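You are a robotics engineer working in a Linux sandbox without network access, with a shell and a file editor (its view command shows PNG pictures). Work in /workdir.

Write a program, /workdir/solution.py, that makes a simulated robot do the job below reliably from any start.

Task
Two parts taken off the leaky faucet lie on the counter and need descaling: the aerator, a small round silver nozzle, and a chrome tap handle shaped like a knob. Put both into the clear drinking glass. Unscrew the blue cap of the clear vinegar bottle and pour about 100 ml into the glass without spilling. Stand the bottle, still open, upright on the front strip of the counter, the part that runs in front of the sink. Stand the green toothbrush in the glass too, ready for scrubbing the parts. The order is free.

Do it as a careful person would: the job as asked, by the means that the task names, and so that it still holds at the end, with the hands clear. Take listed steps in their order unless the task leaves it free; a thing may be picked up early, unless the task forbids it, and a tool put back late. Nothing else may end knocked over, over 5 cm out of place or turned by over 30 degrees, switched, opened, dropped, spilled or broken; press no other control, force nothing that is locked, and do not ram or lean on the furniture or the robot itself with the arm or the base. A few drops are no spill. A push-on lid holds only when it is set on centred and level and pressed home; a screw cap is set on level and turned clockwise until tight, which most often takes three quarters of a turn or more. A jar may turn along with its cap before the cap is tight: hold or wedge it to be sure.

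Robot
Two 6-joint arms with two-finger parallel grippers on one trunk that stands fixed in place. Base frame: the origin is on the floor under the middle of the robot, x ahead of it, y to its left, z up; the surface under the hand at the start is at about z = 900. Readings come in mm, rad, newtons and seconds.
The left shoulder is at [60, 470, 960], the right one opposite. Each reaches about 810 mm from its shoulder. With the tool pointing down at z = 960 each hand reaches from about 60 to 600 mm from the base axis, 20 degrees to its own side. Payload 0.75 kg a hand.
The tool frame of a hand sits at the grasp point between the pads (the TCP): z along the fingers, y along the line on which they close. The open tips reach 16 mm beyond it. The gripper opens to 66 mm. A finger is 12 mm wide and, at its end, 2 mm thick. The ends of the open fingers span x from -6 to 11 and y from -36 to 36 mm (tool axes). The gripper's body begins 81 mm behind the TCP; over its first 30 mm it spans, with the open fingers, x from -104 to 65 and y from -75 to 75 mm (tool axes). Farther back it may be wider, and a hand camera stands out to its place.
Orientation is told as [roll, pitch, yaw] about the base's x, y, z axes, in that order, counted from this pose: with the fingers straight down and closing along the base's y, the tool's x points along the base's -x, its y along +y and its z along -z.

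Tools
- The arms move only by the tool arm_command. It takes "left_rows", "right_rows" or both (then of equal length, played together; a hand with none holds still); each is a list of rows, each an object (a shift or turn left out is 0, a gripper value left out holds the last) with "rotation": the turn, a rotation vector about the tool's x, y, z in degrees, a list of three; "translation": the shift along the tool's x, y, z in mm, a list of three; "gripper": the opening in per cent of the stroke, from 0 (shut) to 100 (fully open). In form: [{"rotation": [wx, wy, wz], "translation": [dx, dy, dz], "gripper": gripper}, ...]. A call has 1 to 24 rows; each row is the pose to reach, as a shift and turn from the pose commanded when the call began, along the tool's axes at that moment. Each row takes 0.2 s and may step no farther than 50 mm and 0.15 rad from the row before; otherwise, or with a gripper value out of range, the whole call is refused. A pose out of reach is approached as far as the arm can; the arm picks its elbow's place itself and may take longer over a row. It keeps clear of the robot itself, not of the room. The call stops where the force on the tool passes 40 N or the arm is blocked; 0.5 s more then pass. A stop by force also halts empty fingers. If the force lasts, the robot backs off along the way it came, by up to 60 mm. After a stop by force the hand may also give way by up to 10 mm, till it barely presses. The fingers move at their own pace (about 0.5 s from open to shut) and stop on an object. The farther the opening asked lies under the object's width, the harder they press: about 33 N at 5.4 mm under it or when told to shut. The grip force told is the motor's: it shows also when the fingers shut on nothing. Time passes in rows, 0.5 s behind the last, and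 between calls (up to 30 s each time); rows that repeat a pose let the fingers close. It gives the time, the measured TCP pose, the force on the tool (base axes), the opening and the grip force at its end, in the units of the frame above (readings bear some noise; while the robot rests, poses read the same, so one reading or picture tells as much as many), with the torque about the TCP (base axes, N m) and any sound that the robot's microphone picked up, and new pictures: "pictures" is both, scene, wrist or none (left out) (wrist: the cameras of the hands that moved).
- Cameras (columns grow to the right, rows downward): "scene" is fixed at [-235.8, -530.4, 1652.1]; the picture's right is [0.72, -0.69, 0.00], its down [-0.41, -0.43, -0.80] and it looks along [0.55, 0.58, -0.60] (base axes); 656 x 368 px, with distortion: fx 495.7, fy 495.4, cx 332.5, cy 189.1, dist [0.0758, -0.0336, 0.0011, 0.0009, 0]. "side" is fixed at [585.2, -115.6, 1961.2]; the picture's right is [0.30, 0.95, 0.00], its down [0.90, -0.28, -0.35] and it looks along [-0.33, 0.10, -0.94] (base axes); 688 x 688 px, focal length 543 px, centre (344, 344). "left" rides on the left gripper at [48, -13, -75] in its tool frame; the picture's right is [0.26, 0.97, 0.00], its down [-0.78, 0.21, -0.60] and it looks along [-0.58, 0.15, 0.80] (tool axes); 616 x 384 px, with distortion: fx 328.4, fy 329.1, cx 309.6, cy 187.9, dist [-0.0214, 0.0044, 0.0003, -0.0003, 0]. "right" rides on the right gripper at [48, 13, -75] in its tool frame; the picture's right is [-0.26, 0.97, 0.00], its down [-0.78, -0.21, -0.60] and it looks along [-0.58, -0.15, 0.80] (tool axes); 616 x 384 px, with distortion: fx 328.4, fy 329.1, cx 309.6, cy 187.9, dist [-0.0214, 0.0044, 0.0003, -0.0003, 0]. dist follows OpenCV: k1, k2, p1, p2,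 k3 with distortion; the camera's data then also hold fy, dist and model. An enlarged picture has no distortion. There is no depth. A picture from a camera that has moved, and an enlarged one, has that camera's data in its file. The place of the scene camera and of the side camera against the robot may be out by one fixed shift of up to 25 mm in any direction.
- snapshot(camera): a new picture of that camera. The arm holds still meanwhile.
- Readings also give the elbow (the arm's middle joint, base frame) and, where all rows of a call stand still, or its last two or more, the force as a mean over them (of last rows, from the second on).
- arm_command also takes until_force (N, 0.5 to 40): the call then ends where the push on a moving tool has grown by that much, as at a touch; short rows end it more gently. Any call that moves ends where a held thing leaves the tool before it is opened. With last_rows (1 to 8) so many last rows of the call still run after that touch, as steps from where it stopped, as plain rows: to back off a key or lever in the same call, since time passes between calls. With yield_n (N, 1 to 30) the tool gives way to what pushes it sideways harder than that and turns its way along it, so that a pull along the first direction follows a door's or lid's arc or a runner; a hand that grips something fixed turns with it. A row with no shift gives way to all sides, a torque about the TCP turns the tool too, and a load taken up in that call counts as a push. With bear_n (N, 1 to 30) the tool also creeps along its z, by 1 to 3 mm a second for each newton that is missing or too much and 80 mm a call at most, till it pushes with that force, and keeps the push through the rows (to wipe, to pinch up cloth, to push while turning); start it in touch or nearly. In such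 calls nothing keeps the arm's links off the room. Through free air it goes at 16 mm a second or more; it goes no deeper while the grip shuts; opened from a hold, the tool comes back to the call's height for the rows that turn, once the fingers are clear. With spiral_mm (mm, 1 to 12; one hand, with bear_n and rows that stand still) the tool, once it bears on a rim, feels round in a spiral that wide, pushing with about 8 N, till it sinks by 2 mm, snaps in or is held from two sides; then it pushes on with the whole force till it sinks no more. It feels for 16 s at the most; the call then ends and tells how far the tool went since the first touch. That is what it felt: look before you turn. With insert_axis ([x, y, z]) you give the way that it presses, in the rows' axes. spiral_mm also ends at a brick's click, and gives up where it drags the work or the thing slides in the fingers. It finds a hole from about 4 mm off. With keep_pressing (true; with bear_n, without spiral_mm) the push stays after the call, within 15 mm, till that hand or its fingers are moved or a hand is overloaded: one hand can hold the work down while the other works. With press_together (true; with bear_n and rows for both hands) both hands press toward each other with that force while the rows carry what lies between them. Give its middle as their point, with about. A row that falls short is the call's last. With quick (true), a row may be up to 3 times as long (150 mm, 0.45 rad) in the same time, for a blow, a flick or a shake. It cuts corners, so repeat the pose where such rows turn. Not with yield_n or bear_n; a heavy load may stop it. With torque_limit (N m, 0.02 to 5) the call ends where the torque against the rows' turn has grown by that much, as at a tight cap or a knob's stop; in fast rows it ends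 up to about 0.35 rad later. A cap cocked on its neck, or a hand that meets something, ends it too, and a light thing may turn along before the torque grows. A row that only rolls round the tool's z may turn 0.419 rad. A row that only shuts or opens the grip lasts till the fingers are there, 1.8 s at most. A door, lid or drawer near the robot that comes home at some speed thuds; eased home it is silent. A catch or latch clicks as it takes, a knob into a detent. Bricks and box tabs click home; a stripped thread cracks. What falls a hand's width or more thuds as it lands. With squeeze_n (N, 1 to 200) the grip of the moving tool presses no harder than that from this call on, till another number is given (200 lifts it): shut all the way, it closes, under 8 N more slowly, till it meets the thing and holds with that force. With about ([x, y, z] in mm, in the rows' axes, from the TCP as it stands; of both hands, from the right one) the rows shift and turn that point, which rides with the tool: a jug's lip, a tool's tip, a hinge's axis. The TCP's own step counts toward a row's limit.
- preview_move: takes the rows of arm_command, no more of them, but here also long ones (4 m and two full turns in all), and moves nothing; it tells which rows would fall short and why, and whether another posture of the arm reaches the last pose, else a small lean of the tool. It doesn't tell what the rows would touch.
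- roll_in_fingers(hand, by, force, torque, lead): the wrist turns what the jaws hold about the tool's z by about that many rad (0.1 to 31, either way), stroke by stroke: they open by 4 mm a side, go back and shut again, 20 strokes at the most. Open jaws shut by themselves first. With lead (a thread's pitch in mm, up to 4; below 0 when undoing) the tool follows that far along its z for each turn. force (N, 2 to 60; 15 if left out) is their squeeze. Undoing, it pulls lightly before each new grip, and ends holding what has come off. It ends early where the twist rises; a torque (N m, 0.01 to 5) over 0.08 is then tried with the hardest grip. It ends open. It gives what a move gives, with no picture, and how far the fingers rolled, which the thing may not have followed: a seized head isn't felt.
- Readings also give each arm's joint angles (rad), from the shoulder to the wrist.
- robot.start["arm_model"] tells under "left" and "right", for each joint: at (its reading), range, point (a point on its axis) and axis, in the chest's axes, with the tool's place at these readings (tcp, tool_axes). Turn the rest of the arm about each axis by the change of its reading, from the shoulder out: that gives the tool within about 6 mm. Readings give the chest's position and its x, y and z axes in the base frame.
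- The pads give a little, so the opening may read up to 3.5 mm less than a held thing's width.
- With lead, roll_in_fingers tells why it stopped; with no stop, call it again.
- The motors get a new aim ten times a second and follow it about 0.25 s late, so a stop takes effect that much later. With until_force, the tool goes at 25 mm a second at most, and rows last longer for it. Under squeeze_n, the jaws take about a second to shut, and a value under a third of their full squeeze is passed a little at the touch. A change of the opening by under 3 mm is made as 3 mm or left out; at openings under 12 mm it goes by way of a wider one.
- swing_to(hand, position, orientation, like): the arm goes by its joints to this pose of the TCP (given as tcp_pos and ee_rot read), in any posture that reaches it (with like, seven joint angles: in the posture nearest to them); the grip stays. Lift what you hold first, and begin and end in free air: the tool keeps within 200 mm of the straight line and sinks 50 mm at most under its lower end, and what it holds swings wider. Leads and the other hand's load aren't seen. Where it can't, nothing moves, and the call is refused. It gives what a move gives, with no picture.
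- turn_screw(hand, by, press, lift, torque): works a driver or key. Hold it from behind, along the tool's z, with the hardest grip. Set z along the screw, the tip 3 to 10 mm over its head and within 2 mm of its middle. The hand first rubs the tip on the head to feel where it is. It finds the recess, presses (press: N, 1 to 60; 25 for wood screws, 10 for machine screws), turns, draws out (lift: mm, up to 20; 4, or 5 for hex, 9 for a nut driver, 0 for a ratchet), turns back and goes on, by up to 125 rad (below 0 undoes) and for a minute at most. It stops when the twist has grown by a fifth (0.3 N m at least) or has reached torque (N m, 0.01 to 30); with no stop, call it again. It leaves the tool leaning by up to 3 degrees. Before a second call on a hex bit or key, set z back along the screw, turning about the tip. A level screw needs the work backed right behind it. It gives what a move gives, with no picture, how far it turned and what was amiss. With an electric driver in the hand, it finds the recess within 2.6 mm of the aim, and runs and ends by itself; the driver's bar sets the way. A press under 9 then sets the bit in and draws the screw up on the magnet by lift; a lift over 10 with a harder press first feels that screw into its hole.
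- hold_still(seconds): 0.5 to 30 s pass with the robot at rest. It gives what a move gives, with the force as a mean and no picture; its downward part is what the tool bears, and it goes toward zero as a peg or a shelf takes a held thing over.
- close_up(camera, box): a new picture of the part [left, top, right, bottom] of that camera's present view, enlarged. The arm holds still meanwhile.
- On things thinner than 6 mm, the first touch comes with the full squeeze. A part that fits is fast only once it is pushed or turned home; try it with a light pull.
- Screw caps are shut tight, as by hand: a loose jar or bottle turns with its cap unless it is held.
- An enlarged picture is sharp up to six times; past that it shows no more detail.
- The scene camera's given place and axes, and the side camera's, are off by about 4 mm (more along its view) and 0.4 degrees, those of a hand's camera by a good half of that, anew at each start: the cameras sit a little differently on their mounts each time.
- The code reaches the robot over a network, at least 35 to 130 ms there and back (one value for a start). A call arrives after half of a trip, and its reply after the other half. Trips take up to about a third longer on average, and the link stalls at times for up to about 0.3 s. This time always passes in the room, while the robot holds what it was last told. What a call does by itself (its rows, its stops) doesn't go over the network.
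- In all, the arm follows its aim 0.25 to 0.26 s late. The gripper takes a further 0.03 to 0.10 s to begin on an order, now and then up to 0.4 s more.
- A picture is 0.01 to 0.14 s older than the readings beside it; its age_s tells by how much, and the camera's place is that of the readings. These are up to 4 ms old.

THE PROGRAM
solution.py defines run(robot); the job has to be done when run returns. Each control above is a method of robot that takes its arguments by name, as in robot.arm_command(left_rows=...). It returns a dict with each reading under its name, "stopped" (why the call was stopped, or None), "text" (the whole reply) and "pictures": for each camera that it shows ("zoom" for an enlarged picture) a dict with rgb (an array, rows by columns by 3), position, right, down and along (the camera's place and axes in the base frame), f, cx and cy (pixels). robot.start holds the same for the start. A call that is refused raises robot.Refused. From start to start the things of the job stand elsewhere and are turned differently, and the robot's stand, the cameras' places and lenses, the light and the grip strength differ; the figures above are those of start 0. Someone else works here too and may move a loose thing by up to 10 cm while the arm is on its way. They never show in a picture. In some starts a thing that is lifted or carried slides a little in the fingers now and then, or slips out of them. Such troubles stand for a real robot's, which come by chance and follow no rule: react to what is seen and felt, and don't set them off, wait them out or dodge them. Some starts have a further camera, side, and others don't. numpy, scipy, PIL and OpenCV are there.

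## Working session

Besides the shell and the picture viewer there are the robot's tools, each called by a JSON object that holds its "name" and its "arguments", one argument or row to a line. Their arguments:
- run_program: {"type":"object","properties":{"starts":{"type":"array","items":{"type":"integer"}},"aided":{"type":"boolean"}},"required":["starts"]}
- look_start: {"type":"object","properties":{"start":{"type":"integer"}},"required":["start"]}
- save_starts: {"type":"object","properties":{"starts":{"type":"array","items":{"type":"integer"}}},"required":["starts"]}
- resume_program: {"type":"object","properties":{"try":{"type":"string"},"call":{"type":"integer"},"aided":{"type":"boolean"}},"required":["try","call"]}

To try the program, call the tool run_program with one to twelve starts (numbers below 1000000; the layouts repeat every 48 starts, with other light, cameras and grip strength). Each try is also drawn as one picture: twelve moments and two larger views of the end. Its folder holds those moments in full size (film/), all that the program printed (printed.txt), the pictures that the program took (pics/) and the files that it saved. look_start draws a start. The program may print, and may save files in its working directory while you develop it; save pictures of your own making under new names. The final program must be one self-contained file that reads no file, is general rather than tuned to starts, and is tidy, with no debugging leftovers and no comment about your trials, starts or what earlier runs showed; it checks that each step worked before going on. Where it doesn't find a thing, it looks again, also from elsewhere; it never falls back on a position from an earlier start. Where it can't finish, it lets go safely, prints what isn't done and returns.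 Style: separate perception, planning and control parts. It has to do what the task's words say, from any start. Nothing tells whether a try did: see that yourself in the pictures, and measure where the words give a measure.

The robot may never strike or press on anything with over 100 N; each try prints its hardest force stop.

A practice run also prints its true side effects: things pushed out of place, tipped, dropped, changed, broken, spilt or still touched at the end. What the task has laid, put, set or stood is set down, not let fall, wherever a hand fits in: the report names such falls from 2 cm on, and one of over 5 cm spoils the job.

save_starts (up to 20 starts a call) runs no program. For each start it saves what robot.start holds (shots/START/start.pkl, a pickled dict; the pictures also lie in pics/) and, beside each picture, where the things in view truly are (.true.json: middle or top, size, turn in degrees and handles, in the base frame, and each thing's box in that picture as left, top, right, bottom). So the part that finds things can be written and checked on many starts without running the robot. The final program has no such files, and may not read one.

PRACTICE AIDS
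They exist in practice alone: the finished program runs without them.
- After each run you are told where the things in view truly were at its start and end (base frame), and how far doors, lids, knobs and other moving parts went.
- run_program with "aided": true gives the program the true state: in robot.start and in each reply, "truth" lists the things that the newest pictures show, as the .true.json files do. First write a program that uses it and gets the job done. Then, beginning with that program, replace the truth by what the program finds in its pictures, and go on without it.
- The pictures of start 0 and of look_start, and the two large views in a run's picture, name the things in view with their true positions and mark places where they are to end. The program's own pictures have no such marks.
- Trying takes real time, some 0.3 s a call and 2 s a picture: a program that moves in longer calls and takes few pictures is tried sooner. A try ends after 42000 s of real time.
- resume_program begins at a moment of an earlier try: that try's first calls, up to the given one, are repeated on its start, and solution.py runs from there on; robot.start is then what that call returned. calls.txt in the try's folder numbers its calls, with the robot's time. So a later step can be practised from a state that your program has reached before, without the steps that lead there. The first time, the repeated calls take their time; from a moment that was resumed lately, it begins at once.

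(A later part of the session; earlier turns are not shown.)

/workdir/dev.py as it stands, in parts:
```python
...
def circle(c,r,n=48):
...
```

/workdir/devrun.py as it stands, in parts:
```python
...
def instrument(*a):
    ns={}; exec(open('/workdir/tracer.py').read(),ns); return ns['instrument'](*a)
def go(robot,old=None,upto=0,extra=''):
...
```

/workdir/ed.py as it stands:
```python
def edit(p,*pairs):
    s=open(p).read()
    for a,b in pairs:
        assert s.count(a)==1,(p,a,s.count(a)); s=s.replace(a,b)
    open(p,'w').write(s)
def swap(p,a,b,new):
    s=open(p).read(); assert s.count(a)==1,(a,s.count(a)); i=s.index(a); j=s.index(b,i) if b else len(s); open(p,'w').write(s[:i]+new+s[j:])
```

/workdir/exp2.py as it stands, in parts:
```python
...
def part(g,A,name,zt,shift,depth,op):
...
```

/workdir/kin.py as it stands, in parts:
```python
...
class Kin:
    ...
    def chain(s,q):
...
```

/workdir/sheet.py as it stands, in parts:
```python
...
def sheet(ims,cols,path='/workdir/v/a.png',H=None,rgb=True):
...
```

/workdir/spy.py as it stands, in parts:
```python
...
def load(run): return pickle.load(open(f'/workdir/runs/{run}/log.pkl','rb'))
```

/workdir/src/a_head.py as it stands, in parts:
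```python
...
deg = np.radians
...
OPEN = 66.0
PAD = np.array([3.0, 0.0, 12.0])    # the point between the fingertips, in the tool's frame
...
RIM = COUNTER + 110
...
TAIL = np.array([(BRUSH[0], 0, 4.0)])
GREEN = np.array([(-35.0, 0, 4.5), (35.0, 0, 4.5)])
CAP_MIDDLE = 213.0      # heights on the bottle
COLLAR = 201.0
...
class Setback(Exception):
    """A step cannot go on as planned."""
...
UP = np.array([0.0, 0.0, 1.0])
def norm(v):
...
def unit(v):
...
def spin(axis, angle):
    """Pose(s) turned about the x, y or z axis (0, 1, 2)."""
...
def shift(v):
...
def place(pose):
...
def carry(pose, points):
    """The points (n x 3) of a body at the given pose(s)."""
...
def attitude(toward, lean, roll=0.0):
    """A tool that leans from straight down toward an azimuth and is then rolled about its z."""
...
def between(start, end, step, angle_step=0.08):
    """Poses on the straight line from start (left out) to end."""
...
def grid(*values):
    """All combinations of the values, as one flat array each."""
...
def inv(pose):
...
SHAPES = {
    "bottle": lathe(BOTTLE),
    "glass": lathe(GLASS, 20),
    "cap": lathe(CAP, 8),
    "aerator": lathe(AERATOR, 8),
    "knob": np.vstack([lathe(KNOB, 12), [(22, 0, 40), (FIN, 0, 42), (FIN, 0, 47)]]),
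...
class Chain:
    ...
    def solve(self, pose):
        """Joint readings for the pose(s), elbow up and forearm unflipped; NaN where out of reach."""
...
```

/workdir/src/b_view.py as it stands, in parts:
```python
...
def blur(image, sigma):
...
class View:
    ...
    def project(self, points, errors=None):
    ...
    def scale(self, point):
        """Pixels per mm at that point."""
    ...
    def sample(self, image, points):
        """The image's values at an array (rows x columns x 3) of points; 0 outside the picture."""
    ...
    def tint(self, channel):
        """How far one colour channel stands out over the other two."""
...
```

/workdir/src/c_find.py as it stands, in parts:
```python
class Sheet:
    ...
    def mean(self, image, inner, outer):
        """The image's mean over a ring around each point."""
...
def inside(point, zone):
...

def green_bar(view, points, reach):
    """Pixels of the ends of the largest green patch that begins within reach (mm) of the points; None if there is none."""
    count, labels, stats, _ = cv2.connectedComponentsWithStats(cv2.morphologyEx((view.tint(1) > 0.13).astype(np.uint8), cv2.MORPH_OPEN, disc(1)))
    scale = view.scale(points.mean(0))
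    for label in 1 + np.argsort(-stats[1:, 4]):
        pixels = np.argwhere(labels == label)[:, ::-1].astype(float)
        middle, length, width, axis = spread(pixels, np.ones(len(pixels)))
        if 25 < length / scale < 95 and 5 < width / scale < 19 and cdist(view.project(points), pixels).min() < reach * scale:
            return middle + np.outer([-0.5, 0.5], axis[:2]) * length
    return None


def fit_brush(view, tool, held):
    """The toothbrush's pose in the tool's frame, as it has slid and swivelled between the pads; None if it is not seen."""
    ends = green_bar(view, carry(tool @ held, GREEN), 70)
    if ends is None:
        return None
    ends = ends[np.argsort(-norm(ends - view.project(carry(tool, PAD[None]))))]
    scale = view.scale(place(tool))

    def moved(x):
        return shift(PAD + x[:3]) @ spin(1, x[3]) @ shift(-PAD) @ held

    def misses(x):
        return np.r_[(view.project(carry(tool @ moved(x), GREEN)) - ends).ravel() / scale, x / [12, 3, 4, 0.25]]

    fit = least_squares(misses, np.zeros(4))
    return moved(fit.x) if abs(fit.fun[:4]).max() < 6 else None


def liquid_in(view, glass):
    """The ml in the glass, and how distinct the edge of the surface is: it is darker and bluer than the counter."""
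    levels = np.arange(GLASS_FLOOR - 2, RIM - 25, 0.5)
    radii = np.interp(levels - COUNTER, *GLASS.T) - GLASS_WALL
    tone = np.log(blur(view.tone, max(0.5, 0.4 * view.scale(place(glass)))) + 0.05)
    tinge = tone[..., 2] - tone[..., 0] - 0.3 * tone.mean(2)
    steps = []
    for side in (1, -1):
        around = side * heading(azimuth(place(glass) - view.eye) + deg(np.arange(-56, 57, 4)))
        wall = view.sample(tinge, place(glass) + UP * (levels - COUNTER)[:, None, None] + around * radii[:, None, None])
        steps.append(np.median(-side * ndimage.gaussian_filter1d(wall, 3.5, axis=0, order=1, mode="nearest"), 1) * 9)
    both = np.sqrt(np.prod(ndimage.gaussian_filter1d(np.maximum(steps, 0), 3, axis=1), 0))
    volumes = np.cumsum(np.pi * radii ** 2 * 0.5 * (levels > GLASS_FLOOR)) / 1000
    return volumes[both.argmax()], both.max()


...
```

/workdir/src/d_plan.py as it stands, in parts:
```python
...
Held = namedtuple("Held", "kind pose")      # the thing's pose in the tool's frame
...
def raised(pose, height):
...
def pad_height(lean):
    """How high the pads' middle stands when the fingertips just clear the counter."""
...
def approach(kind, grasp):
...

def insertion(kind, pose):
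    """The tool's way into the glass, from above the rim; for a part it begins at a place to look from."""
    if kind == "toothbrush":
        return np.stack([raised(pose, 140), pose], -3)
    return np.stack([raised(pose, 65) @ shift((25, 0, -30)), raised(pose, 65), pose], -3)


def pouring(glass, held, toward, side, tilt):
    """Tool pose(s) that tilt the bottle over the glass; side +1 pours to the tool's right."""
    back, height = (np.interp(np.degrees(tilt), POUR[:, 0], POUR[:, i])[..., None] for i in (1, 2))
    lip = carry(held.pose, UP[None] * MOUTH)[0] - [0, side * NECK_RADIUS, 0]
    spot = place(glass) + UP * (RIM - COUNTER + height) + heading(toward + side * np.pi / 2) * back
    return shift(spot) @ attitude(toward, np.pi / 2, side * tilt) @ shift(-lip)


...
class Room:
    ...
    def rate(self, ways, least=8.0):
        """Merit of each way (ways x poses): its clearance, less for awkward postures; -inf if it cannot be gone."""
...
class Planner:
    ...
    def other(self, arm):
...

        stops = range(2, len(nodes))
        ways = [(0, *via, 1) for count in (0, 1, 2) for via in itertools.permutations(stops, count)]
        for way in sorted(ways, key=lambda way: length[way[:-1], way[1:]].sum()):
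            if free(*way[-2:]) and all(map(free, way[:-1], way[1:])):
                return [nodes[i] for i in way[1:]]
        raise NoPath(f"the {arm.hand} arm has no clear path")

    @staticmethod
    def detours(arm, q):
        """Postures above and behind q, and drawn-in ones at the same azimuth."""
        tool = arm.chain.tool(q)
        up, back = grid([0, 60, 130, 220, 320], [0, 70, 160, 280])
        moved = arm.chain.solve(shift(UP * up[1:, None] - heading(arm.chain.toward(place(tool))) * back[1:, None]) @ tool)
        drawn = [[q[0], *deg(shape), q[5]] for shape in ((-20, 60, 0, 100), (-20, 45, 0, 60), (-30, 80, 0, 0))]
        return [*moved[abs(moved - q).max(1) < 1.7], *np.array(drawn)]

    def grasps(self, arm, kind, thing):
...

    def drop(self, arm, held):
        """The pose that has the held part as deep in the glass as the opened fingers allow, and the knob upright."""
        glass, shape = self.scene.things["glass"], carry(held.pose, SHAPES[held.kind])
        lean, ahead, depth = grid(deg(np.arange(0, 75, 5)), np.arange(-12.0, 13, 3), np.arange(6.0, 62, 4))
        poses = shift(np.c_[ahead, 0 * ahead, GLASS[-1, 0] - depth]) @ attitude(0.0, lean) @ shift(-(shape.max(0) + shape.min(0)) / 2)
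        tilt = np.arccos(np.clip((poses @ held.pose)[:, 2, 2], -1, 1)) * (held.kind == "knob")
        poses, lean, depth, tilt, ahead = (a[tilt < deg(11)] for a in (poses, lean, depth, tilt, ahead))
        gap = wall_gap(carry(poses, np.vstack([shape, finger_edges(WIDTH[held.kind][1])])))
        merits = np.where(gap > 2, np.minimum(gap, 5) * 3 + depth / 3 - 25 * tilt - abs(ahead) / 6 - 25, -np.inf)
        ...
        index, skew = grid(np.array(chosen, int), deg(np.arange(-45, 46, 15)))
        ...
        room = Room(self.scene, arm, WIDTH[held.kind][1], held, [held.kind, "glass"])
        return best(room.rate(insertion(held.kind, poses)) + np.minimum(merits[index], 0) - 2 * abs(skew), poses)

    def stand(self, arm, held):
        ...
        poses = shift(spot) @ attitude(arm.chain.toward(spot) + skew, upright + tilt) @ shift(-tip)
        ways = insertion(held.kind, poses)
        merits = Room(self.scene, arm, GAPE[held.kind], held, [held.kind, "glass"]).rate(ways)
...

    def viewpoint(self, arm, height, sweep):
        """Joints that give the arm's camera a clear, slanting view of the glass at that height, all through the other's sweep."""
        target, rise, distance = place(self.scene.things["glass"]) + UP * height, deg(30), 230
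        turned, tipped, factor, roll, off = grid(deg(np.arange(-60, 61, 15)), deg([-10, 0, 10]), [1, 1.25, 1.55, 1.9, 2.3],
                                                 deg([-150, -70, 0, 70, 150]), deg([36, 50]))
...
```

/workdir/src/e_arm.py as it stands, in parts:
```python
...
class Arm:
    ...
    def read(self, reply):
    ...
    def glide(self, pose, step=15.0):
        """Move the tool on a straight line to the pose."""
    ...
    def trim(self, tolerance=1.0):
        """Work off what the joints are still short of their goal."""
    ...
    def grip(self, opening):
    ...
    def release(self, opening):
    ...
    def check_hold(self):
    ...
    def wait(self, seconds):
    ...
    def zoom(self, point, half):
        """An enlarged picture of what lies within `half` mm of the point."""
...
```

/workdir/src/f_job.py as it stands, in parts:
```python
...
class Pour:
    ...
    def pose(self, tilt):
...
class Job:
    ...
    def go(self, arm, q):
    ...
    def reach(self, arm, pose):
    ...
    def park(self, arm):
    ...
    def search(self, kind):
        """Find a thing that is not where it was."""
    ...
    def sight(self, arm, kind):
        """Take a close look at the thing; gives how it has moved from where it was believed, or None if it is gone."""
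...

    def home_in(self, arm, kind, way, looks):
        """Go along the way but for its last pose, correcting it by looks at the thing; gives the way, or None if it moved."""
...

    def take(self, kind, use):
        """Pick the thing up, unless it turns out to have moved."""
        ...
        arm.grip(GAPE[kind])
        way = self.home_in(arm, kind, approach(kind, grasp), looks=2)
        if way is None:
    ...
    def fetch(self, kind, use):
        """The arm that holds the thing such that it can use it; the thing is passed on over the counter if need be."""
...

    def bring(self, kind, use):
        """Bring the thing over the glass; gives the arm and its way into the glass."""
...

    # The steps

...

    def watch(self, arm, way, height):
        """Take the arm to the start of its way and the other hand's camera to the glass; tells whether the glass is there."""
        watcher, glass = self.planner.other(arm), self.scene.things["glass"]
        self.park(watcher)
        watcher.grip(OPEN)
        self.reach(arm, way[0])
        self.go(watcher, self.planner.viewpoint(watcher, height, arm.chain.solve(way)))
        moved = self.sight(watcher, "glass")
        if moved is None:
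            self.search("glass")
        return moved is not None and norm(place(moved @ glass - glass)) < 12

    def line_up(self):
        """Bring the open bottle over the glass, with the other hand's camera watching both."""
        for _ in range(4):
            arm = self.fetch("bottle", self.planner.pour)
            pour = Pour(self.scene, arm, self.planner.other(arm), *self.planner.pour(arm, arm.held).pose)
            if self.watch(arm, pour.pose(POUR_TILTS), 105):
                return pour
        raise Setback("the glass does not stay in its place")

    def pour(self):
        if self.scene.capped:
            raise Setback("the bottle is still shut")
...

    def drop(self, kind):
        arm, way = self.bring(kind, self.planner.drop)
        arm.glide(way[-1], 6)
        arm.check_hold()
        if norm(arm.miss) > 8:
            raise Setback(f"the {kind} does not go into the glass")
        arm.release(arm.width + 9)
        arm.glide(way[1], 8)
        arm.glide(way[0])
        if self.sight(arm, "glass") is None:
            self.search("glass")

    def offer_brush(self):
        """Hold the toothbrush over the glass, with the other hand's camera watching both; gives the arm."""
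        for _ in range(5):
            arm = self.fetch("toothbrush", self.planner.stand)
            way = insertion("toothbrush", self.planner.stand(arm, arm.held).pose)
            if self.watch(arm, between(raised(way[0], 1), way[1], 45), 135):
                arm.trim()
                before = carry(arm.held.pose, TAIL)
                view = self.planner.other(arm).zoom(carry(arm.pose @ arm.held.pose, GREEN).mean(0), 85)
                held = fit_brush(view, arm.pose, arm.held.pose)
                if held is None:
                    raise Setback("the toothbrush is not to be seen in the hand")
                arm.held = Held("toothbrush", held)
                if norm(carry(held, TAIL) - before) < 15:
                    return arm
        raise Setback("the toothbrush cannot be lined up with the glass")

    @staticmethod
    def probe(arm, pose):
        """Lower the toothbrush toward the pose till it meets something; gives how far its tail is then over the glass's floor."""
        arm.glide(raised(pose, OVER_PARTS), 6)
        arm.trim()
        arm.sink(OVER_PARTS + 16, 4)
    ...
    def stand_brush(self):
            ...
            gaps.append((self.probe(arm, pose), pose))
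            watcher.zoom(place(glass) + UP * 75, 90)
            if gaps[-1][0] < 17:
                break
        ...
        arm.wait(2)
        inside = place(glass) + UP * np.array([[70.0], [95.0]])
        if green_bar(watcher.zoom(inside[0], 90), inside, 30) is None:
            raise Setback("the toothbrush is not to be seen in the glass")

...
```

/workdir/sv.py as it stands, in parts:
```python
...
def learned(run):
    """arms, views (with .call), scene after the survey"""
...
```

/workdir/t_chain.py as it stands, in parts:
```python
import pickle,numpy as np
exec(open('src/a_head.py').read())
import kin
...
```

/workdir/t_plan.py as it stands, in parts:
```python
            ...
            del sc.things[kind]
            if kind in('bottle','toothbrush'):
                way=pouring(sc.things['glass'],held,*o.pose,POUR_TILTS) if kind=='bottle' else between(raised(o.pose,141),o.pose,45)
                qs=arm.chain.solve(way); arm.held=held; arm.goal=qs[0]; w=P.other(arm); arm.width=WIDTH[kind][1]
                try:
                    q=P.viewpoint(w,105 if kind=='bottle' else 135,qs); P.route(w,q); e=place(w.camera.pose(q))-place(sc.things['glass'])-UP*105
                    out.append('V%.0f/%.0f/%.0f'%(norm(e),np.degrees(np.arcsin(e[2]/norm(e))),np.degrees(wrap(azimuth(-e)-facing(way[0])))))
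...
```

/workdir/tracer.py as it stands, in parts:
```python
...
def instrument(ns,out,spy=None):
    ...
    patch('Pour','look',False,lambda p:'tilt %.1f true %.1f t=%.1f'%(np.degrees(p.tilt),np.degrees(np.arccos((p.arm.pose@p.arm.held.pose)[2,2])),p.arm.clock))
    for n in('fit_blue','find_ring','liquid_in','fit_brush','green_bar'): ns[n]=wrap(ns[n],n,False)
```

View /workdir/v/a.png

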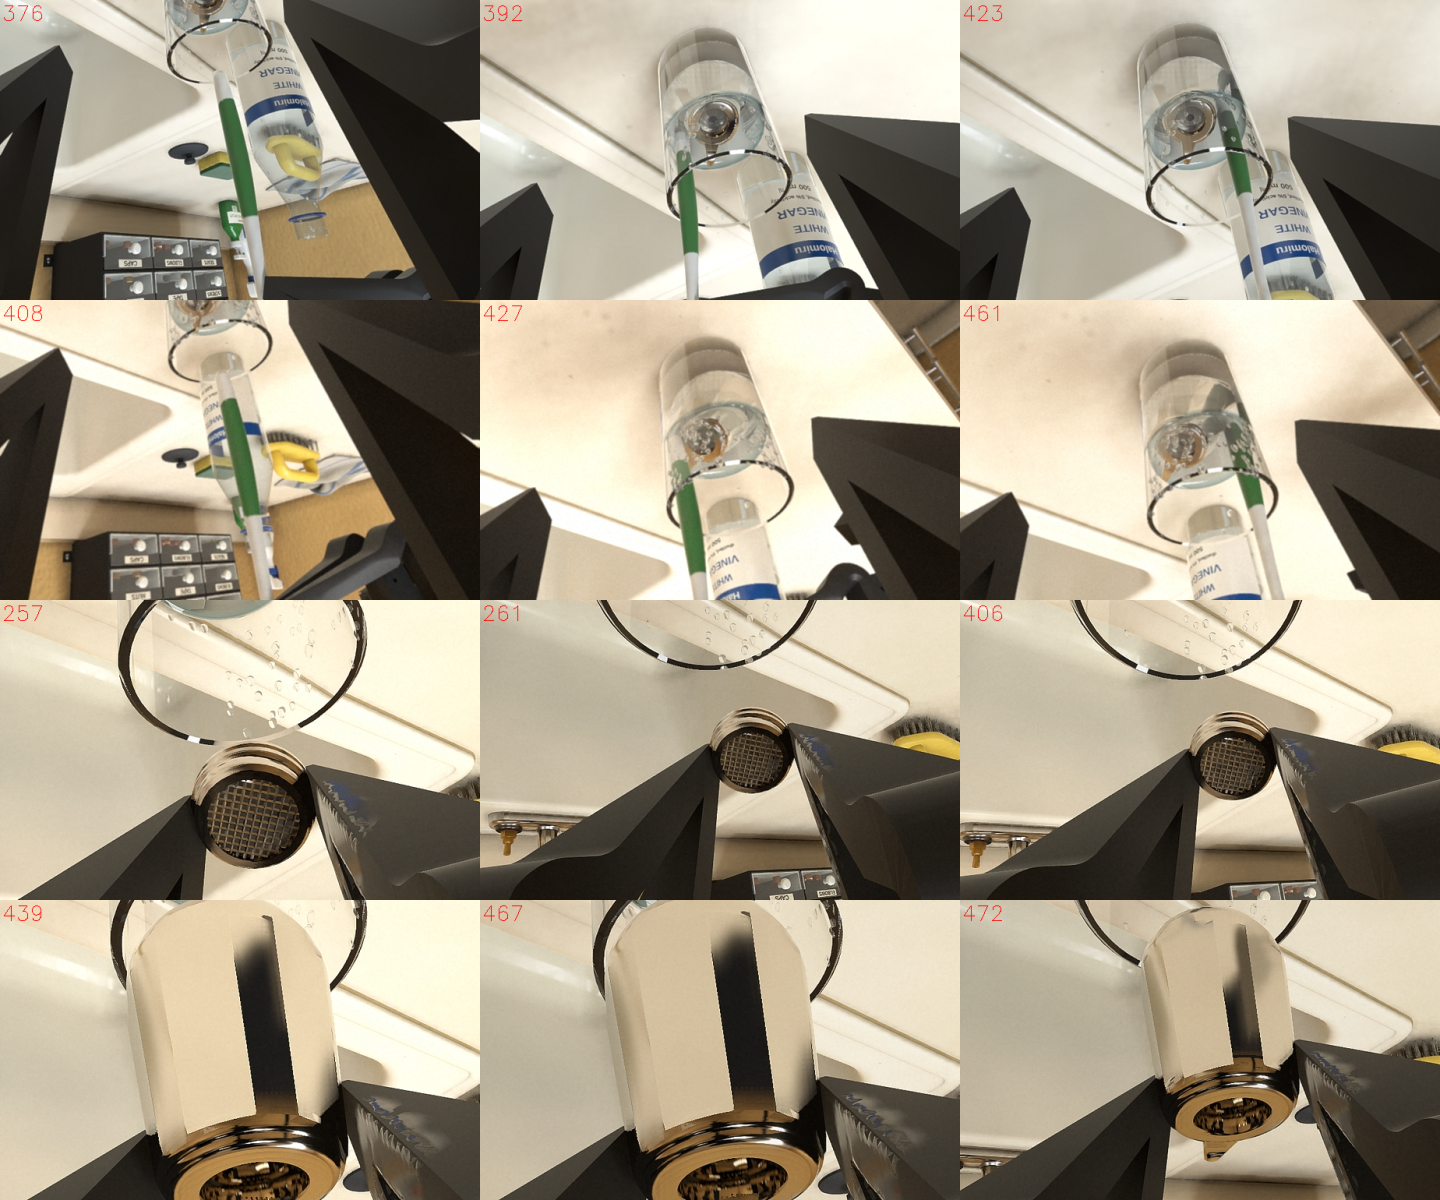

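```bash
cd /workdir && export OMP_NUM_THREADS=1 OPENBLAS_NUM_THREADS=1 && python - <<'E'
from ed import *
swap('src/c_find.py','def green_bar(','def liquid_in(','''def fit_brush(view, tool, held):
    """The toothbrush's pose in the tool's frame, as it has slid and swivelled between the pads, and how well that fits."""
    brush = tool @ held
    across = unit(np.cross(brush[:3, 0], place(brush) - view.eye)) @ brush[:3, :3]
    along, aside = grid(np.arange(-46.0, 47, 4), [-10, -3, 0, 3, 10])
    within, middle = abs(along) < 36, abs(aside) < 5
    weights = sum(share * part / part.sum() for share, part in ((1, within & middle), (-0.5, within & ~middle), (-0.5, ~within & middle)))
    points = np.c_[along, 0 * along, 0 * along + TAIL[0, 2]] + aside[:, None] * across
    green = blur(np.clip(view.tint(1) / 0.2, 0, 1), 1.2 * view.scale(place(brush)))
    slide, swivel, offset = grid(np.arange(-30, 31, 1.5), deg(np.arange(-60, 61, 1.0)), np.arange(-9, 10, 1.5))
    helds = shift(PAD) @ spin(1, swivel) @ shift(-PAD) @ held @ shift(np.outer(slide, [1, 0, 0]) + np.outer(offset, across))
    scores = np.concatenate([view.sample(green, carry(tool @ batch, points)) @ weights for batch in np.array_split(helds, 16)])
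    index = np.argmax(scores - abs(slide) / 600 - abs(swivel) / 6 - abs(offset) / 200)
    return helds[index], scores[index]


def area_in(view, mask, glass, height):
    """The area (square mm) of the mask that is seen in the glass, up to that height."""
    points = carry(glass, SHAPES["glass"][SHAPES["glass"][:, 2] <= height])
    region = cv2.fillConvexPoly(np.zeros(mask.shape, np.uint8), cv2.convexHull(view.project(points).astype(np.int32)), 1)
    return (mask * region).sum() / view.scale(points.mean(0)) ** 2


def changes(view, before):
    """Where the picture differs from an earlier one of the same view."""
    change = blur(np.log((view.grey + 0.05) / (before.grey + 0.05)), 1.5)
    return abs(change - np.median(change)) > 0.15


''')
edit('src/a_head.py',("GREEN = np.array([(-35.0, 0, 4.5), (35.0, 0, 4.5)])\n",""))
swap('src/d_plan.py','def insertion(','def pouring(','''def insertion(held, pose):
    """The tool's way into the glass, from where its load is well over the rim."""
    lowest = carry(pose @ held.pose, SHAPES[held.kind])[..., 2].min(-1)
    return np.stack([raised(pose, RIM + 42 - lowest[..., None]), pose], -3)


''')
edit('src/d_plan.py',("room.rate(insertion(held.kind, poses))","room.rate(insertion(held, poses))"),("ways = insertion(held.kind, poses)","ways = insertion(held, poses)"))
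swap('src/f_job.py','    def home_in(','    def take(','''    def home_in(self, arm, kind, way):
        """Go along the way but for its last pose, correcting it by looks at the thing; gives the way, or None if it moved."""
        self.reach(arm, way[0])
        for index in range(len(way) - 1):
            if index:
                arm.glide(way[index], 12)
            if index < 2:
                moved = self.sight(arm, kind)
                if moved is None or norm(place(moved @ way[-1] - way[-1])) > 12:
                    arm.glide(way[0])
                    if moved is None:
                        self.search(kind)
                    return None
                way = moved @ way
        return way

''')
edit('src/f_job.py',("approach(kind, grasp), looks=2)","approach(kind, grasp))"))
swap('src/f_job.py','    def bring(','    # The steps','''    def watch(self, arm, way, height):
        """Take the arm to the start of its way and the other hand's camera to the glass; tells whether the glass is there."""
        watcher, glass = self.planner.other(arm), self.scene.things["glass"]
        self.park(watcher)
        watcher.grip(OPEN)
        self.reach(arm, way[0])
        self.go(watcher, self.planner.viewpoint(watcher, height, arm.chain.solve(way)))
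        moved = self.sight(watcher, "glass")
        if moved is None:
            self.search("glass")
        return moved is not None and norm(place(moved @ glass - glass)) < 12

    def bring(self, kind, use, height):
        """Hold the thing over the glass, with the other hand watching; gives the arm and its way into the glass."""
        for _ in range(4):
            arm = self.fetch(kind, use)
            glass, way = self.scene.things["glass"], insertion(arm.held, use(arm, arm.held).pose)
            if self.watch(arm, np.array([way[0], *between(*way, 45)]), height):
                arm.check_hold()
                return arm, self.scene.things["glass"] @ inv(glass) @ way
        raise Setback("the glass does not stay in its place")

''')
s=open('src/f_job.py').read(); a=s.rindex('    def watch('); b=s.index('    def line_up('); open('src/f_job.py','w').write(s[:a]+s[b:])
swap('src/f_job.py','    def drop(self','    @staticmethod\n    def probe','''    def drop(self, kind):
        """Reach into the glass with the part, as deep as the fingers go, and let go of it."""
        arm, (above, inside) = self.bring(kind, self.planner.drop, 90)
        watcher, glass = self.planner.other(arm), self.scene.things["glass"]
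        arm.glide(above)
        arm.trim()
        before = watcher.zoom(place(glass) + UP * 50, 70)
        arm.glide(inside, 6)
        arm.check_hold()
        if norm(arm.miss) > 8:
            raise Setback(f"the {kind} does not go into the glass")
        arm.release(arm.width + 9)
        arm.glide(above, 8)
        arm.wait(2)
        view = watcher.zoom(place(glass) + UP * 50, 70)
        if area_in(view, changes(view, before), glass, 50) < 25:
            raise Setback(f"the {kind} is not to be seen in the glass")

    def offer_brush(self):
        """Hold the toothbrush upright over the glass, and see how it sits in the hand; gives the arm."""
        for _ in range(4):
            arm = self.bring("toothbrush", self.planner.stand, 135)[0]
            arm.trim()
            before = carry(arm.held.pose, TAIL)
            view = self.planner.other(arm).zoom(place(arm.pose @ arm.held.pose), 85)
            held, fit = fit_brush(view, arm.pose, arm.held.pose)
            if fit < 0.4:
                raise Setback("the toothbrush is not to be seen in the hand")
            arm.held = Held("toothbrush", held)
            if norm(carry(held, TAIL) - before) < 15:
                return arm
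        raise Setback("the toothbrush cannot be lined up with the glass")

''')
edit('src/f_job.py',("            watcher.zoom(place(glass) + UP * 75, 90)\n",""),
('''        inside = place(glass) + UP * np.array([[70.0], [95.0]])
        if green_bar(watcher.zoom(inside[0], 90), inside, 30) is None:
''','''        view = watcher.zoom(place(glass) + UP * 75, 90)
        if area_in(view, view.tint(1) > 0.1, glass, 110) < 80:
'''))
edit('tracer.py',("'green_bar'","'area_in'"))
edit('t_plan.py',("if kind in('bottle','toothbrush'):","if 1:"),("between(raised(o.pose,141),o.pose,45)","np.array([insertion(held,o.pose)[0],*between(*insertion(held,o.pose),45)])"),("105 if kind=='bottle' else 135","{'bottle':105,'toothbrush':135}.get(kind,90)"))
E
cat > t1.py <<'E'
from sv import *
import time
ims=[]
for run,c,c2,h in(('028_start0',376,423,(68,0,43)),('028_start1',408,461,(87,0,4))):
    arms,V,sc=learned(run); L=load(run); v=V[c]; a=arms['left']; a.read([e for e in L[:c] if 'left_joint angles' in e['reply']][-1]['reply'])
    lean=np.arctan2(h[2]-12,h[0]-3)-np.arctan2(0,1)
    lean=deg(round(np.degrees(lean-np.arctan2(6,72))/10)*10)
    held=inv(shift(np.array([72,0,pad_height(lean)]))@attitude(0.,-lean)@shift(-PAD))
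    if abs(place(held)-h).max()>3: held=inv(shift(np.array([72,0,pad_height(lean)]))@attitude(0.,lean)@shift(-PAD))
    t=time.time(); new,s=fit_brush(v,a.pose,held); print(place(held),place(new),s,carry(a.pose@new,TAIL)-carry(a.pose@held,TAIL),time.time()-t)
    im=v.rgb.copy()
    for H,col in((held,(255,0,0)),(new,(0,0,255))):
        for x in v.project(carry(a.pose@H,np.array([(x,0,4.) for x in(-58,-35,0,35,72)]))): cv2.circle(im,tuple(int(k) for k in x),3,col,-1)
    ims.append(im); v=V[c2]; print([area_in(v,v.tint(1)>t,sc.things['glass'],110) for t in(.07,.1,.13)], area_in(V[c],V[c].tint(1)>.1,sc.things['glass'],110))
sheet(ims,2)
E
python t1.py; (python t_plan.py $(seq 0 2 47) > /tmp/p0.txt 2>&1 &  python t_plan.py $(seq 1 2 47) > /tmp/p1.txt 2>&1; wait); sort -n /tmp/p0.txt /tmp/p1.txt | grep -E "FAIL|NOVIEW|Error"; sort -n /tmp/p0.txt /tmp/p1.txt | grep -oP "(ae|kn):\w \S+ V\S+ z\d+ l\d+" | awk '{print substr($1,1,2),$3,$4,$5}' | sed 's/\/-\?[0-9]* z/ z/' | sort | uniq -c | sort -k2,2 -k1,1nr | awk '{printf "%s ",$0; if(NR%4==0) print ""}' | tr -s ' '
```

```text
[68.3 -0.  43.2] [66.9  0.  42.7] 0.908716124920032 [[-0.   0.   1.5]] 0.6810469627380371
[np.float64(416.60157016330857), np.float64(365.94018012648087), np.float64(335.5433461043843)] 0.0
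[72.8 -0.  30.7] [86.7  0.   2.2] 0.9287969486681525 [[-27.8  37.5 -20.9]] 0.47989749908447266
[np.float64(346.67450480176916), np.float64(284.4044271920458), np.float64(257.91133962718163)] 0.0
 5 ae V225/16 z985 l30 5 ae V225/16 z986 l25 3 ae V225/16 z987 l30 2 ae V223/27 z980 l15 
 2 ae V223/27 z985 l30 2 ae V223/27 z994 l35 2 ae V225/16 z983 l20 2 ae V225/16 z989 l30 
 2 ae V225/16 z989 l35 2 ae V225/16 z992 l45 2 ae V225/16 z993 l40 2 ae V283/17 z986 l25 
 1 ae V223/27 z982 l15 1 ae V223/27 z989 l30 1 ae V223/27 z989 l35 1 ae V225/16 z977 l10 
 1 ae V225/16 z977 l20 1 ae V225/16 z981 l10 1 ae V225/16 z982 l5 1 ae V225/16 z991 l50 
 1 ae V225/16 z992 l40 1 ae V225/16 z993 l50 1 ae V225/16 z994 l35 1 ae V225/16 z997 l40 
 1 ae V280/27 z986 l25 1 ae V283/17 z981 l10 1 ae V283/17 z985 l30 1 ae V283/17 z989 l35 
 1 ae V349/28 z980 l15 8 kn V223/27 z971 l30 5 kn V223/27 z975 l30 3 kn V223/27 z972 l30 
 3 kn V223/27 z975 l40 3 kn V225/16 z968 l20 3 kn V225/16 z971 l30 2 kn V223/27 z971 l20 
 1 kn V223/27 z964 l10 1 kn V223/27 z967 l20 1 kn V223/27 z968 l10 1 kn V223/27 z970 l35 
 1 kn V223/27 z972 l10 1 kn V223/27 z976 l40 1 kn V225/16 z970 l35 1 kn V225/16 z971 l35 
 1 kn V225/16 z972 l30 1 kn V225/16 z973 l35 1 kn V225/16 z975 l40 1 kn V225/16 z976 l50 
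 1 kn V225/16 z977 l55 1 kn V280/27 z964 l10 1 kn V280/27 z969 l25 1 kn V280/27 z975 l30 
 1 kn V283/17 z972 l30 1 kn V283/17 z974 l45 1 kn V283/17 z975 l40 1 kn V349/28 z971 l20 
 1 kn V349/28 z975 l40 
```

View /workdir/v/a.png

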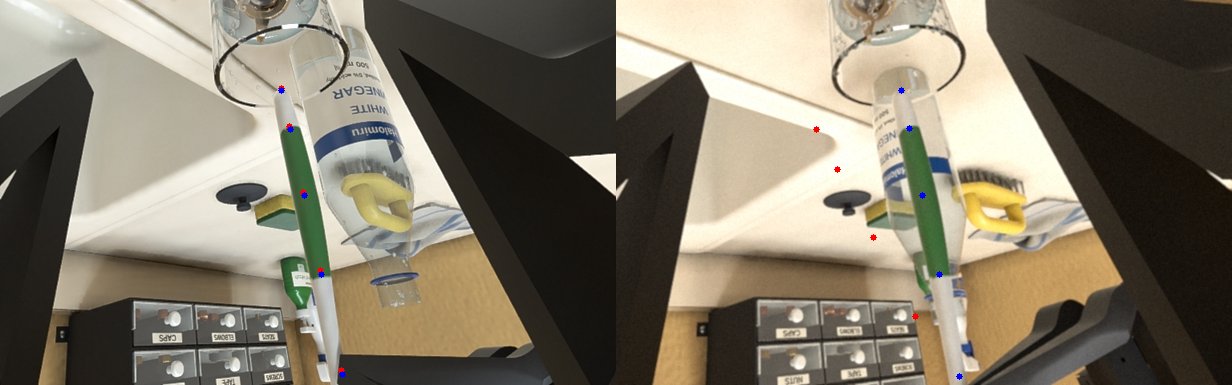

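```bash
cd /workdir && export OMP_NUM_THREADS=1 OPENBLAS_NUM_THREADS=1 && python - <<'E'
from ed import *
edit('src/d_plan.py',("deg([-10, 0, 10]), [1, 1.25","deg([-4, 0, 8]), [1, 1.25"))
edit('src/f_job.py',("self.planner.drop, 90)","self.planner.drop, 105)"))
edit('t_plan.py',(".get(kind,90)",".get(kind,105)"))
E
(python t_plan.py $(seq 0 2 47) > /tmp/p0.txt 2>&1 &  python t_plan.py $(seq 1 2 47) > /tmp/p1.txt 2>&1; wait); sort -n /tmp/p0.txt /tmp/p1.txt | grep -E "FAIL|NOVIEW|Error"; cat /tmp/p0.txt /tmp/p1.txt | grep -oP "V\d+/\d+" | sort | uniq -c | tr -s ' \n' ' '
```

```text
 50 V230/26 60 V230/30 23 V245/32 22 V246/36 5 V287/26 3 V287/30 15 V288/26 5 V288/30 3 V302/31 2 V357/26 4 V357/30 
```

{"name": "run_program", "arguments": {
  "starts": [5,2,3,19,41,23]
}}

```text
start 5: the program ran to its end; ended at 424 s after 371 calls; force stops 0; side effects: none; picture: runs/029_start5/film.png
truly, at the start (base frame, mm): aerator middle [396.0, -139.0, 905.0], turned -102.0 degrees; glass middle [455.0, -17.0, 955.0], turned 114.0 degrees; cold tap handle middle [421.0, -235.0, 924.0], turned 13.0 degrees; vinegar bottle middle [371.0, 154.0, 1009.0], turned 125.0 degrees; counter front strip top [385.0, 0.0, 900.0], turned -90.0 degrees; toothbrush middle [431.0, 305.0, 908.0], turned -128.0 degrees; vinegar bottle cap middle [371.0, 154.0, 1113.0], turned 125.0 degrees; scrubbing brush middle [560.0, 399.0, 942.0], turned -87.0 degrees
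truly, at the end (base frame, mm): aerator middle [470.0, -11.0, 921.0], turned -67.0 degrees; glass middle [457.0, -20.0, 955.0], turned 115.0 degrees; cold tap handle middle [456.0, -21.0, 947.0], turned 26.0 degrees; vinegar bottle middle [299.0, -1.0, 1009.0], turned 124.0 degrees; counter front strip top [385.0, 0.0, 900.0], turned -90.0 degrees; toothbrush middle [473.0, -38.0, 1011.0], turned -75.0 degrees
truly, parts that move: top left unit drawer slides from 0 (shut) to 495 (open) mm: 0 at the start, 0 to 0 on the way, 0 at the end; second left unit drawer slides from 0 (shut) to 495 (open) mm: 0 at the start, 0 to 0 on the way, 0 at the end; spout outlet turns from 0 (shut) to 0 (open) degrees: 0 at the start, 0 to 0 on the way, 0 at the end; swing spout turns from -60 (shut) to 60 (open) degrees: 17 at the start, 17 to 17 on the way, 17 at the end; right sink cupboard door turns from 0 (shut) to 100 (open) degrees: 0 at the start, 0 to 0 on the way, 0 at the end; left sink cupboard door turns from 0 (shut) to 100 (open) degrees: 0 at the start, 0 to 0 on the way, 0 at the end
The glass holds about 108 ml.
The job is done.

start 2: the program ran to its end; ended at 511 s after 437 calls; force stops 0; side effects: none; picture: runs/029_start2/film.png
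truly, at the start (base frame, mm): aerator middle [478.0, -117.0, 905.0], turned -43.0 degrees; glass middle [424.0, 34.0, 955.0], turned -95.0 degrees; cold tap handle middle [285.0, -57.0, 924.0], turned -116.0 degrees; vinegar bottle middle [417.0, 176.0, 1009.0], turned -158.0 degrees; counter front strip top [385.0, 0.0, 900.0], turned -90.0 degrees; toothbrush middle [314.0, 318.0, 908.0], turned -77.0 degrees; vinegar bottle cap middle [417.0, 176.0, 1113.0], turned -158.0 degrees; scrubbing brush middle [560.0, 532.0, 942.0], turned -87.0 degrees
truly, at the end (base frame, mm): aerator middle [433.0, 46.0, 921.0], turned -34.0 degrees; glass middle [424.0, 34.0, 955.0], turned -95.0 degrees; cold tap handle middle [423.0, 34.0, 945.0], turned -132.0 degrees; vinegar bottle middle [450.0, 241.0, 1009.0], turned -148.0 degrees; counter front strip top [385.0, 0.0, 900.0], turned -90.0 degrees; toothbrush middle [439.0, 16.0, 1011.0], turned -66.0 degrees
truly, parts that move: right unit drawer slides from 0 (shut) to 495 (open) mm: 0 at the start, 0 to 0 on the way, 0 at the end; left sink cupboard door turns from 0 (shut) to 100 (open) degrees: 0 at the start, 0 to 0 on the way, 0 at the end
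The glass holds about 107 ml.
Setback: the left arm stopped: stopped in row 2 (left hand): the held thing left the tool; the commanded pose is now the measured one.
Setback: the left hand has no hold on the toothbrush.
The job is done.

start 3: the program ran to its end; ended at 484 s after 397 calls; force stops 0; side effects: none; picture: runs/029_start3/film.png
truly, at the start (base frame, mm): aerator middle [465.0, -223.0, 905.0], turned 95.0 degrees; glass middle [466.0, -71.0, 955.0], turned -24.0 degrees; cold tap handle middle [384.0, -140.0, 924.0], turned -100.0 degrees; vinegar bottle middle [439.0, 97.0, 1009.0], turned -106.0 degrees; counter front strip top [435.0, -50.0, 900.0], turned -90.0 degrees; toothbrush middle [491.0, 215.0, 908.0], turned -29.0 degrees; scrubbing brush middle [555.0, 403.0, 942.0], turned -87.0 degrees; vinegar bottle cap middle [439.0, 97.0, 1113.0], turned -106.0 degrees
truly, at the end (base frame, mm): aerator middle [477.0, -63.0, 921.0], turned 107.0 degrees; glass middle [466.0, -71.0, 955.0], turned -24.0 degrees; cold tap handle middle [463.0, -69.0, 944.0], turned -118.0 degrees; vinegar bottle middle [506.0, 75.0, 1009.0], turned -104.0 degrees; counter front strip top [435.0, -50.0, 900.0], turned -90.0 degrees; toothbrush middle [488.0, -62.0, 1005.0], turned 62.0 degrees
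truly, parts that move: right unit drawer slides from 0 (shut) to 495 (open) mm: 0 at the start, 0 to 0 on the way, 0 at the end; spout outlet turns from 0 (shut) to 0 (open) degrees: 0 at the start, 0 to 0 on the way, 0 at the end; swing spout turns from -60 (shut) to 60 (open) degrees: 17 at the start, 17 to 17 on the way, 17 at the end; right sink cupboard door turns from 0 (shut) to 100 (open) degrees: 0 at the start, 0 to 0 on the way, 0 at the end; left sink cupboard door turns from 0 (shut) to 100 (open) degrees: 0 at the start, 0 to 0 on the way, 0 at the end
The glass holds about 99 ml.
The job is done.

start 19: the program ran to its end; ended at 1035 s after 840 calls; force stops 0; side effects: aerator was dropped, not set down; picture: runs/029_start19/film.png
truly, at the start (base frame, mm): aerator middle [550.0, -110.0, 905.0], turned -14.0 degrees; glass middle [520.0, -190.0, 955.0], turned 174.0 degrees; cold tap handle middle [536.0, -289.0, 924.0], turned -103.0 degrees; vinegar bottle middle [525.0, 180.0, 1009.0], turned 85.0 degrees; counter front strip top [535.0, 50.0, 900.0], turned -90.0 degrees; toothbrush middle [580.0, 322.0, 908.0], turned 65.0 degrees; vinegar bottle cap middle [525.0, 180.0, 1113.0], turned 85.0 degrees
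truly, at the end (base frame, mm): aerator middle [505.0, -193.0, 921.0], turned -84.0 degrees; glass middle [520.0, -190.0, 955.0], turned 174.0 degrees; cold tap handle middle [520.0, -190.0, 947.0], turned -125.0 degrees; vinegar bottle middle [556.0, 62.0, 1009.0], turned 58.0 degrees; counter front strip top [535.0, 50.0, 900.0], turned -90.0 degrees; toothbrush middle [441.0, 97.0, 908.0], turned -91.0 degrees
truly, parts that move: top left unit drawer slides from 0 (shut) to 495 (open) mm: 0 at the start, 0 to 0 on the way, 0 at the end; second left unit drawer slides from 0 (shut) to 495 (open) mm: 0 at the start, 0 to 0 on the way, 0 at the end; spout outlet turns from 0 (shut) to 0 (open) degrees: 0 at the start, 0 to 0 on the way, 0 at the end; right sink cupboard door turns from 0 (shut) to 100 (open) degrees: 0 at the start, 0 to 0 on the way, 0 at the end; left sink cupboard door turns from 0 (shut) to 100 (open) degrees: 0 at the start, 0 to 0 on the way, 0 at the end
The glass holds about 111 ml.
Setback: the right arm stopped: stopped (right hand): the held thing left the tool; the commanded pose is now the measured one.
Setback: the aerator is nowhere to be seen.
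Setback: the aerator is nowhere to be seen.
Setback: the aerator is nowhere to be seen.
Setback: the right hand has no hold on the toothbrush.
Setback: the right hand has no hold on the toothbrush.
Setback: the right hand has no hold on the toothbrush.
Setback: the right hand has no hold on the toothbrush.
Not done: putting the aerator into the glass; standing the toothbrush in the glass.

start 41: the program ran to its end; ended at 440 s after 278 calls; force stops 28, the hardest at 40 N; side effects: vinegar is still touched; picture: runs/029_start41/film.png
truly, at the start (base frame, mm): aerator middle [492.0, -342.0, 905.0], turned 53.0 degrees; glass middle [644.0, -176.0, 955.0], turned -90.0 degrees; cold tap handle middle [513.0, -285.0, 924.0], turned -12.0 degrees; vinegar bottle middle [612.0, 23.0, 1009.0], turned -33.0 degrees; counter front strip top [585.0, -100.0, 900.0], turned -90.0 degrees; toothbrush middle [521.0, 306.0, 908.0], turned -167.0 degrees
truly, at the end (base frame, mm): aerator middle [492.0, -342.0, 905.0], turned 53.0 degrees; glass middle [644.0, -176.0, 955.0], turned -90.0 degrees; cold tap handle middle [513.0, -285.0, 924.0], turned -12.0 degrees; vinegar bottle middle [607.0, -8.0, 1041.0], turned -33.0 degrees; counter front strip top [585.0, -100.0, 900.0], turned -90.0 degrees; toothbrush middle [491.0, -67.0, 908.0], turned 81.0 degrees; vinegar bottle cap middle [602.0, -12.0, 1145.0], turned -33.0 degrees; scrubbing brush middle [691.0, 353.0, 942.0], turned -87.0 degrees
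truly, parts that move: top left unit drawer slides from 0 (shut) to 495 (open) mm: 0 at the start, 0 to 0 on the way, 0 at the end; left sink cupboard door turns from 0 (shut) to 100 (open) degrees: 0 at the start, 0 to 0 on the way, 0 at the end
t at 40 N (the readings are from after the stop); the commanded pose is now the measured one.
Setback: no hand can take the aerator.
Setback: no hand can take the aerator.
Setback: no hand can take the aerator.
Setback: no hand can take the aerator.
Setback: the right arm stopped: stopped in row 3 (right hand): the force on the tool passed its limit at 40 N (the readings are from after the stop); the commanded pose is now the measured one.
Setback: the right arm stopped: stopped in row 3 (right hand): the force on the tool passed its limit at 40 N (the readings are from after the stop); the commanded pose is now the measured one.
Setback: the right arm stopped: stopped in row 3 (right hand): the force on the tool passed its limit at 40 N (the readings are from after the stop); the commanded pose is now the measured one.
Setback: the right arm stopped: stopped in row 3 (right hand): the force on the tool passed its limit at 40 N (the readings are from after the stop); the commanded pose is now the measured one.
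Setback: no hand can take the knob.
Setback: no hand can take the knob.
Setback: no hand can take the knob.
Setback: no hand can take the knob.
Setback: the right arm stopped: stopped in row 3 (right hand): the force on the tool passed its limit at 40 N (the readings are from after the stop); the commanded pose is now the measured one.
Setback: the right arm stopped: stopped in row 3 (right hand): the force on the tool passed its limit at 40 N (the readings are from after the stop); the commanded pose is now the measured one.
Setback: the right arm stopped: stopped in row 3 (right hand): the force on the tool passed its limit at 40 N (the readings are from after the stop); the commanded pose is now the measured one.
Setback: the right arm stopped: stopped in row 3 (right hand): the force on the tool passed its limit at 40 N (the readings are from after the stop); the commanded pose is now the measured one.
Setback: the left hand has no hold on the toothbrush.
Setback: no hand can take the toothbrush.
Setback: no hand can take the toothbrush.
Setback: no hand can take the toothbrush.
Setback: the right arm has no clear path.
Setback: the right arm has no clear path.
Setback: the right arm has no clear path.
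Setback: the right arm has no clear path.
Not done: unscrewing the cap; pouring the vinegar; standing the bottle in front of the sink; putting the aerator into the glass; putting the tap handle into the glass; standing the toothbrush in the glass.

start 23: the program ran to its end; ended at 583 s after 503 calls; force stops 31, the hardest at 40 N; side effects: vinegar was dropped, not set down; picture: runs/029_start23/film.png
truly, at the start (base frame, mm): aerator middle [323.0, -53.0, 905.0], turned -21.0 degrees; glass middle [451.0, -105.0, 955.0], turned 124.0 degrees; cold tap handle middle [378.0, -195.0, 924.0], turned -111.0 degrees; vinegar bottle middle [377.0, 209.0, 1009.0], turned 83.0 degrees; counter front strip top [385.0, 50.0, 900.0], turned -90.0 degrees; toothbrush middle [426.0, 496.0, 908.0], turned -125.0 degrees; vinegar bottle cap middle [377.0, 209.0, 1113.0], turned 83.0 degrees
truly, at the end (base frame, mm): aerator middle [323.0, -53.0, 905.0], turned -21.0 degrees; glass middle [451.0, -105.0, 955.0], turned 124.0 degrees; cold tap handle middle [378.0, -195.0, 924.0], turned -111.0 degrees; vinegar bottle middle [445.0, 130.0, 1009.0], turned 75.0 degrees; counter front strip top [385.0, 50.0, 900.0], turned -90.0 degrees; toothbrush middle [301.0, 616.0, 908.0], turned 31.0 degrees; vinegar bottle cap middle [445.0, 130.0, 1113.0], turned 75.0 degrees; spout outlet middle [856.0, 6.0, 1037.0], turned to 0.0 degrees (shut 0.0, open 0.0); sink stopper middle [725.0, 435.0, 913.0], turned -90.0 degrees; scrubbing brush middle [560.0, 542.0, 942.0], turned -87.0 degrees
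truly, parts that move: spout outlet turns from 0 (shut) to 0 (open) degrees: 0 at the start, 0 to 0 on the way, 0 at the end
s under the left hand.
Setback: something is under the left hand.
Setback: the left arm refused: row 6 steps farther than a row can; nothing moved.
Setback: the left arm refused: row 4 steps farther than a row can; nothing moved.
Setback: the right arm stopped: stopped in row 5 (right hand): the force on the tool passed its limit at 40 N (the readings are from after the stop); the commanded pose is now the measured one.
Setback: the right arm stopped: stopped in row 3 (right hand): the force on the tool passed its limit at 40 N (the readings are from after the stop); the commanded pose is now the measured one.
Setback: the right arm stopped: stopped in row 3 (right hand): the force on the tool passed its limit at 40 N (the readings are from after the stop); the commanded pose is now the measured one.
Setback: the right arm stopped: stopped in row 2 (right hand): the force on the tool passed its limit at 40 N (the readings are from after the stop); the commanded pose is now the measured one.
Setback: no hand can take the knob.
Setback: no hand can take the knob.
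Setback: no hand can take the knob.
Setback: no hand can take the knob.
Setback: the right arm stopped: stopped in row 3 (right hand): the force on the tool passed its limit at 40 N (the readings are from after the stop); the commanded pose is now the measured one.
Setback: the right arm stopped: stopped in row 2 (right hand): the force on the tool passed its limit at 40 N (the readings are from after the stop); the commanded pose is now the measured one.
Setback: the right arm stopped: stopped in row 3 (right hand): the force on the tool passed its limit at 40 N (the readings are from after the stop); the commanded pose is now the measured one.
Setback: the right arm stopped: stopped in row 3 (right hand): the force on the tool passed its limit at 40 N (the readings are from after the stop); the commanded pose is now the measured one.
Setback: the left hand has no hold on the toothbrush.
Setback: the left hand has no hold on the toothbrush.
Setback: the right arm has no clear path.
Setback: the right arm has no clear path.
Setback: something is under the right hand.
Setback: something is under the right hand.
Setback: something is under the right hand.
Setback: something is under the right hand.
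Not done: unscrewing the cap; pouring the vinegar; standing the bottle in front of the sink; putting the aerator into the glass; putting the tap handle into the glass; standing the toothbrush in the glass.
```

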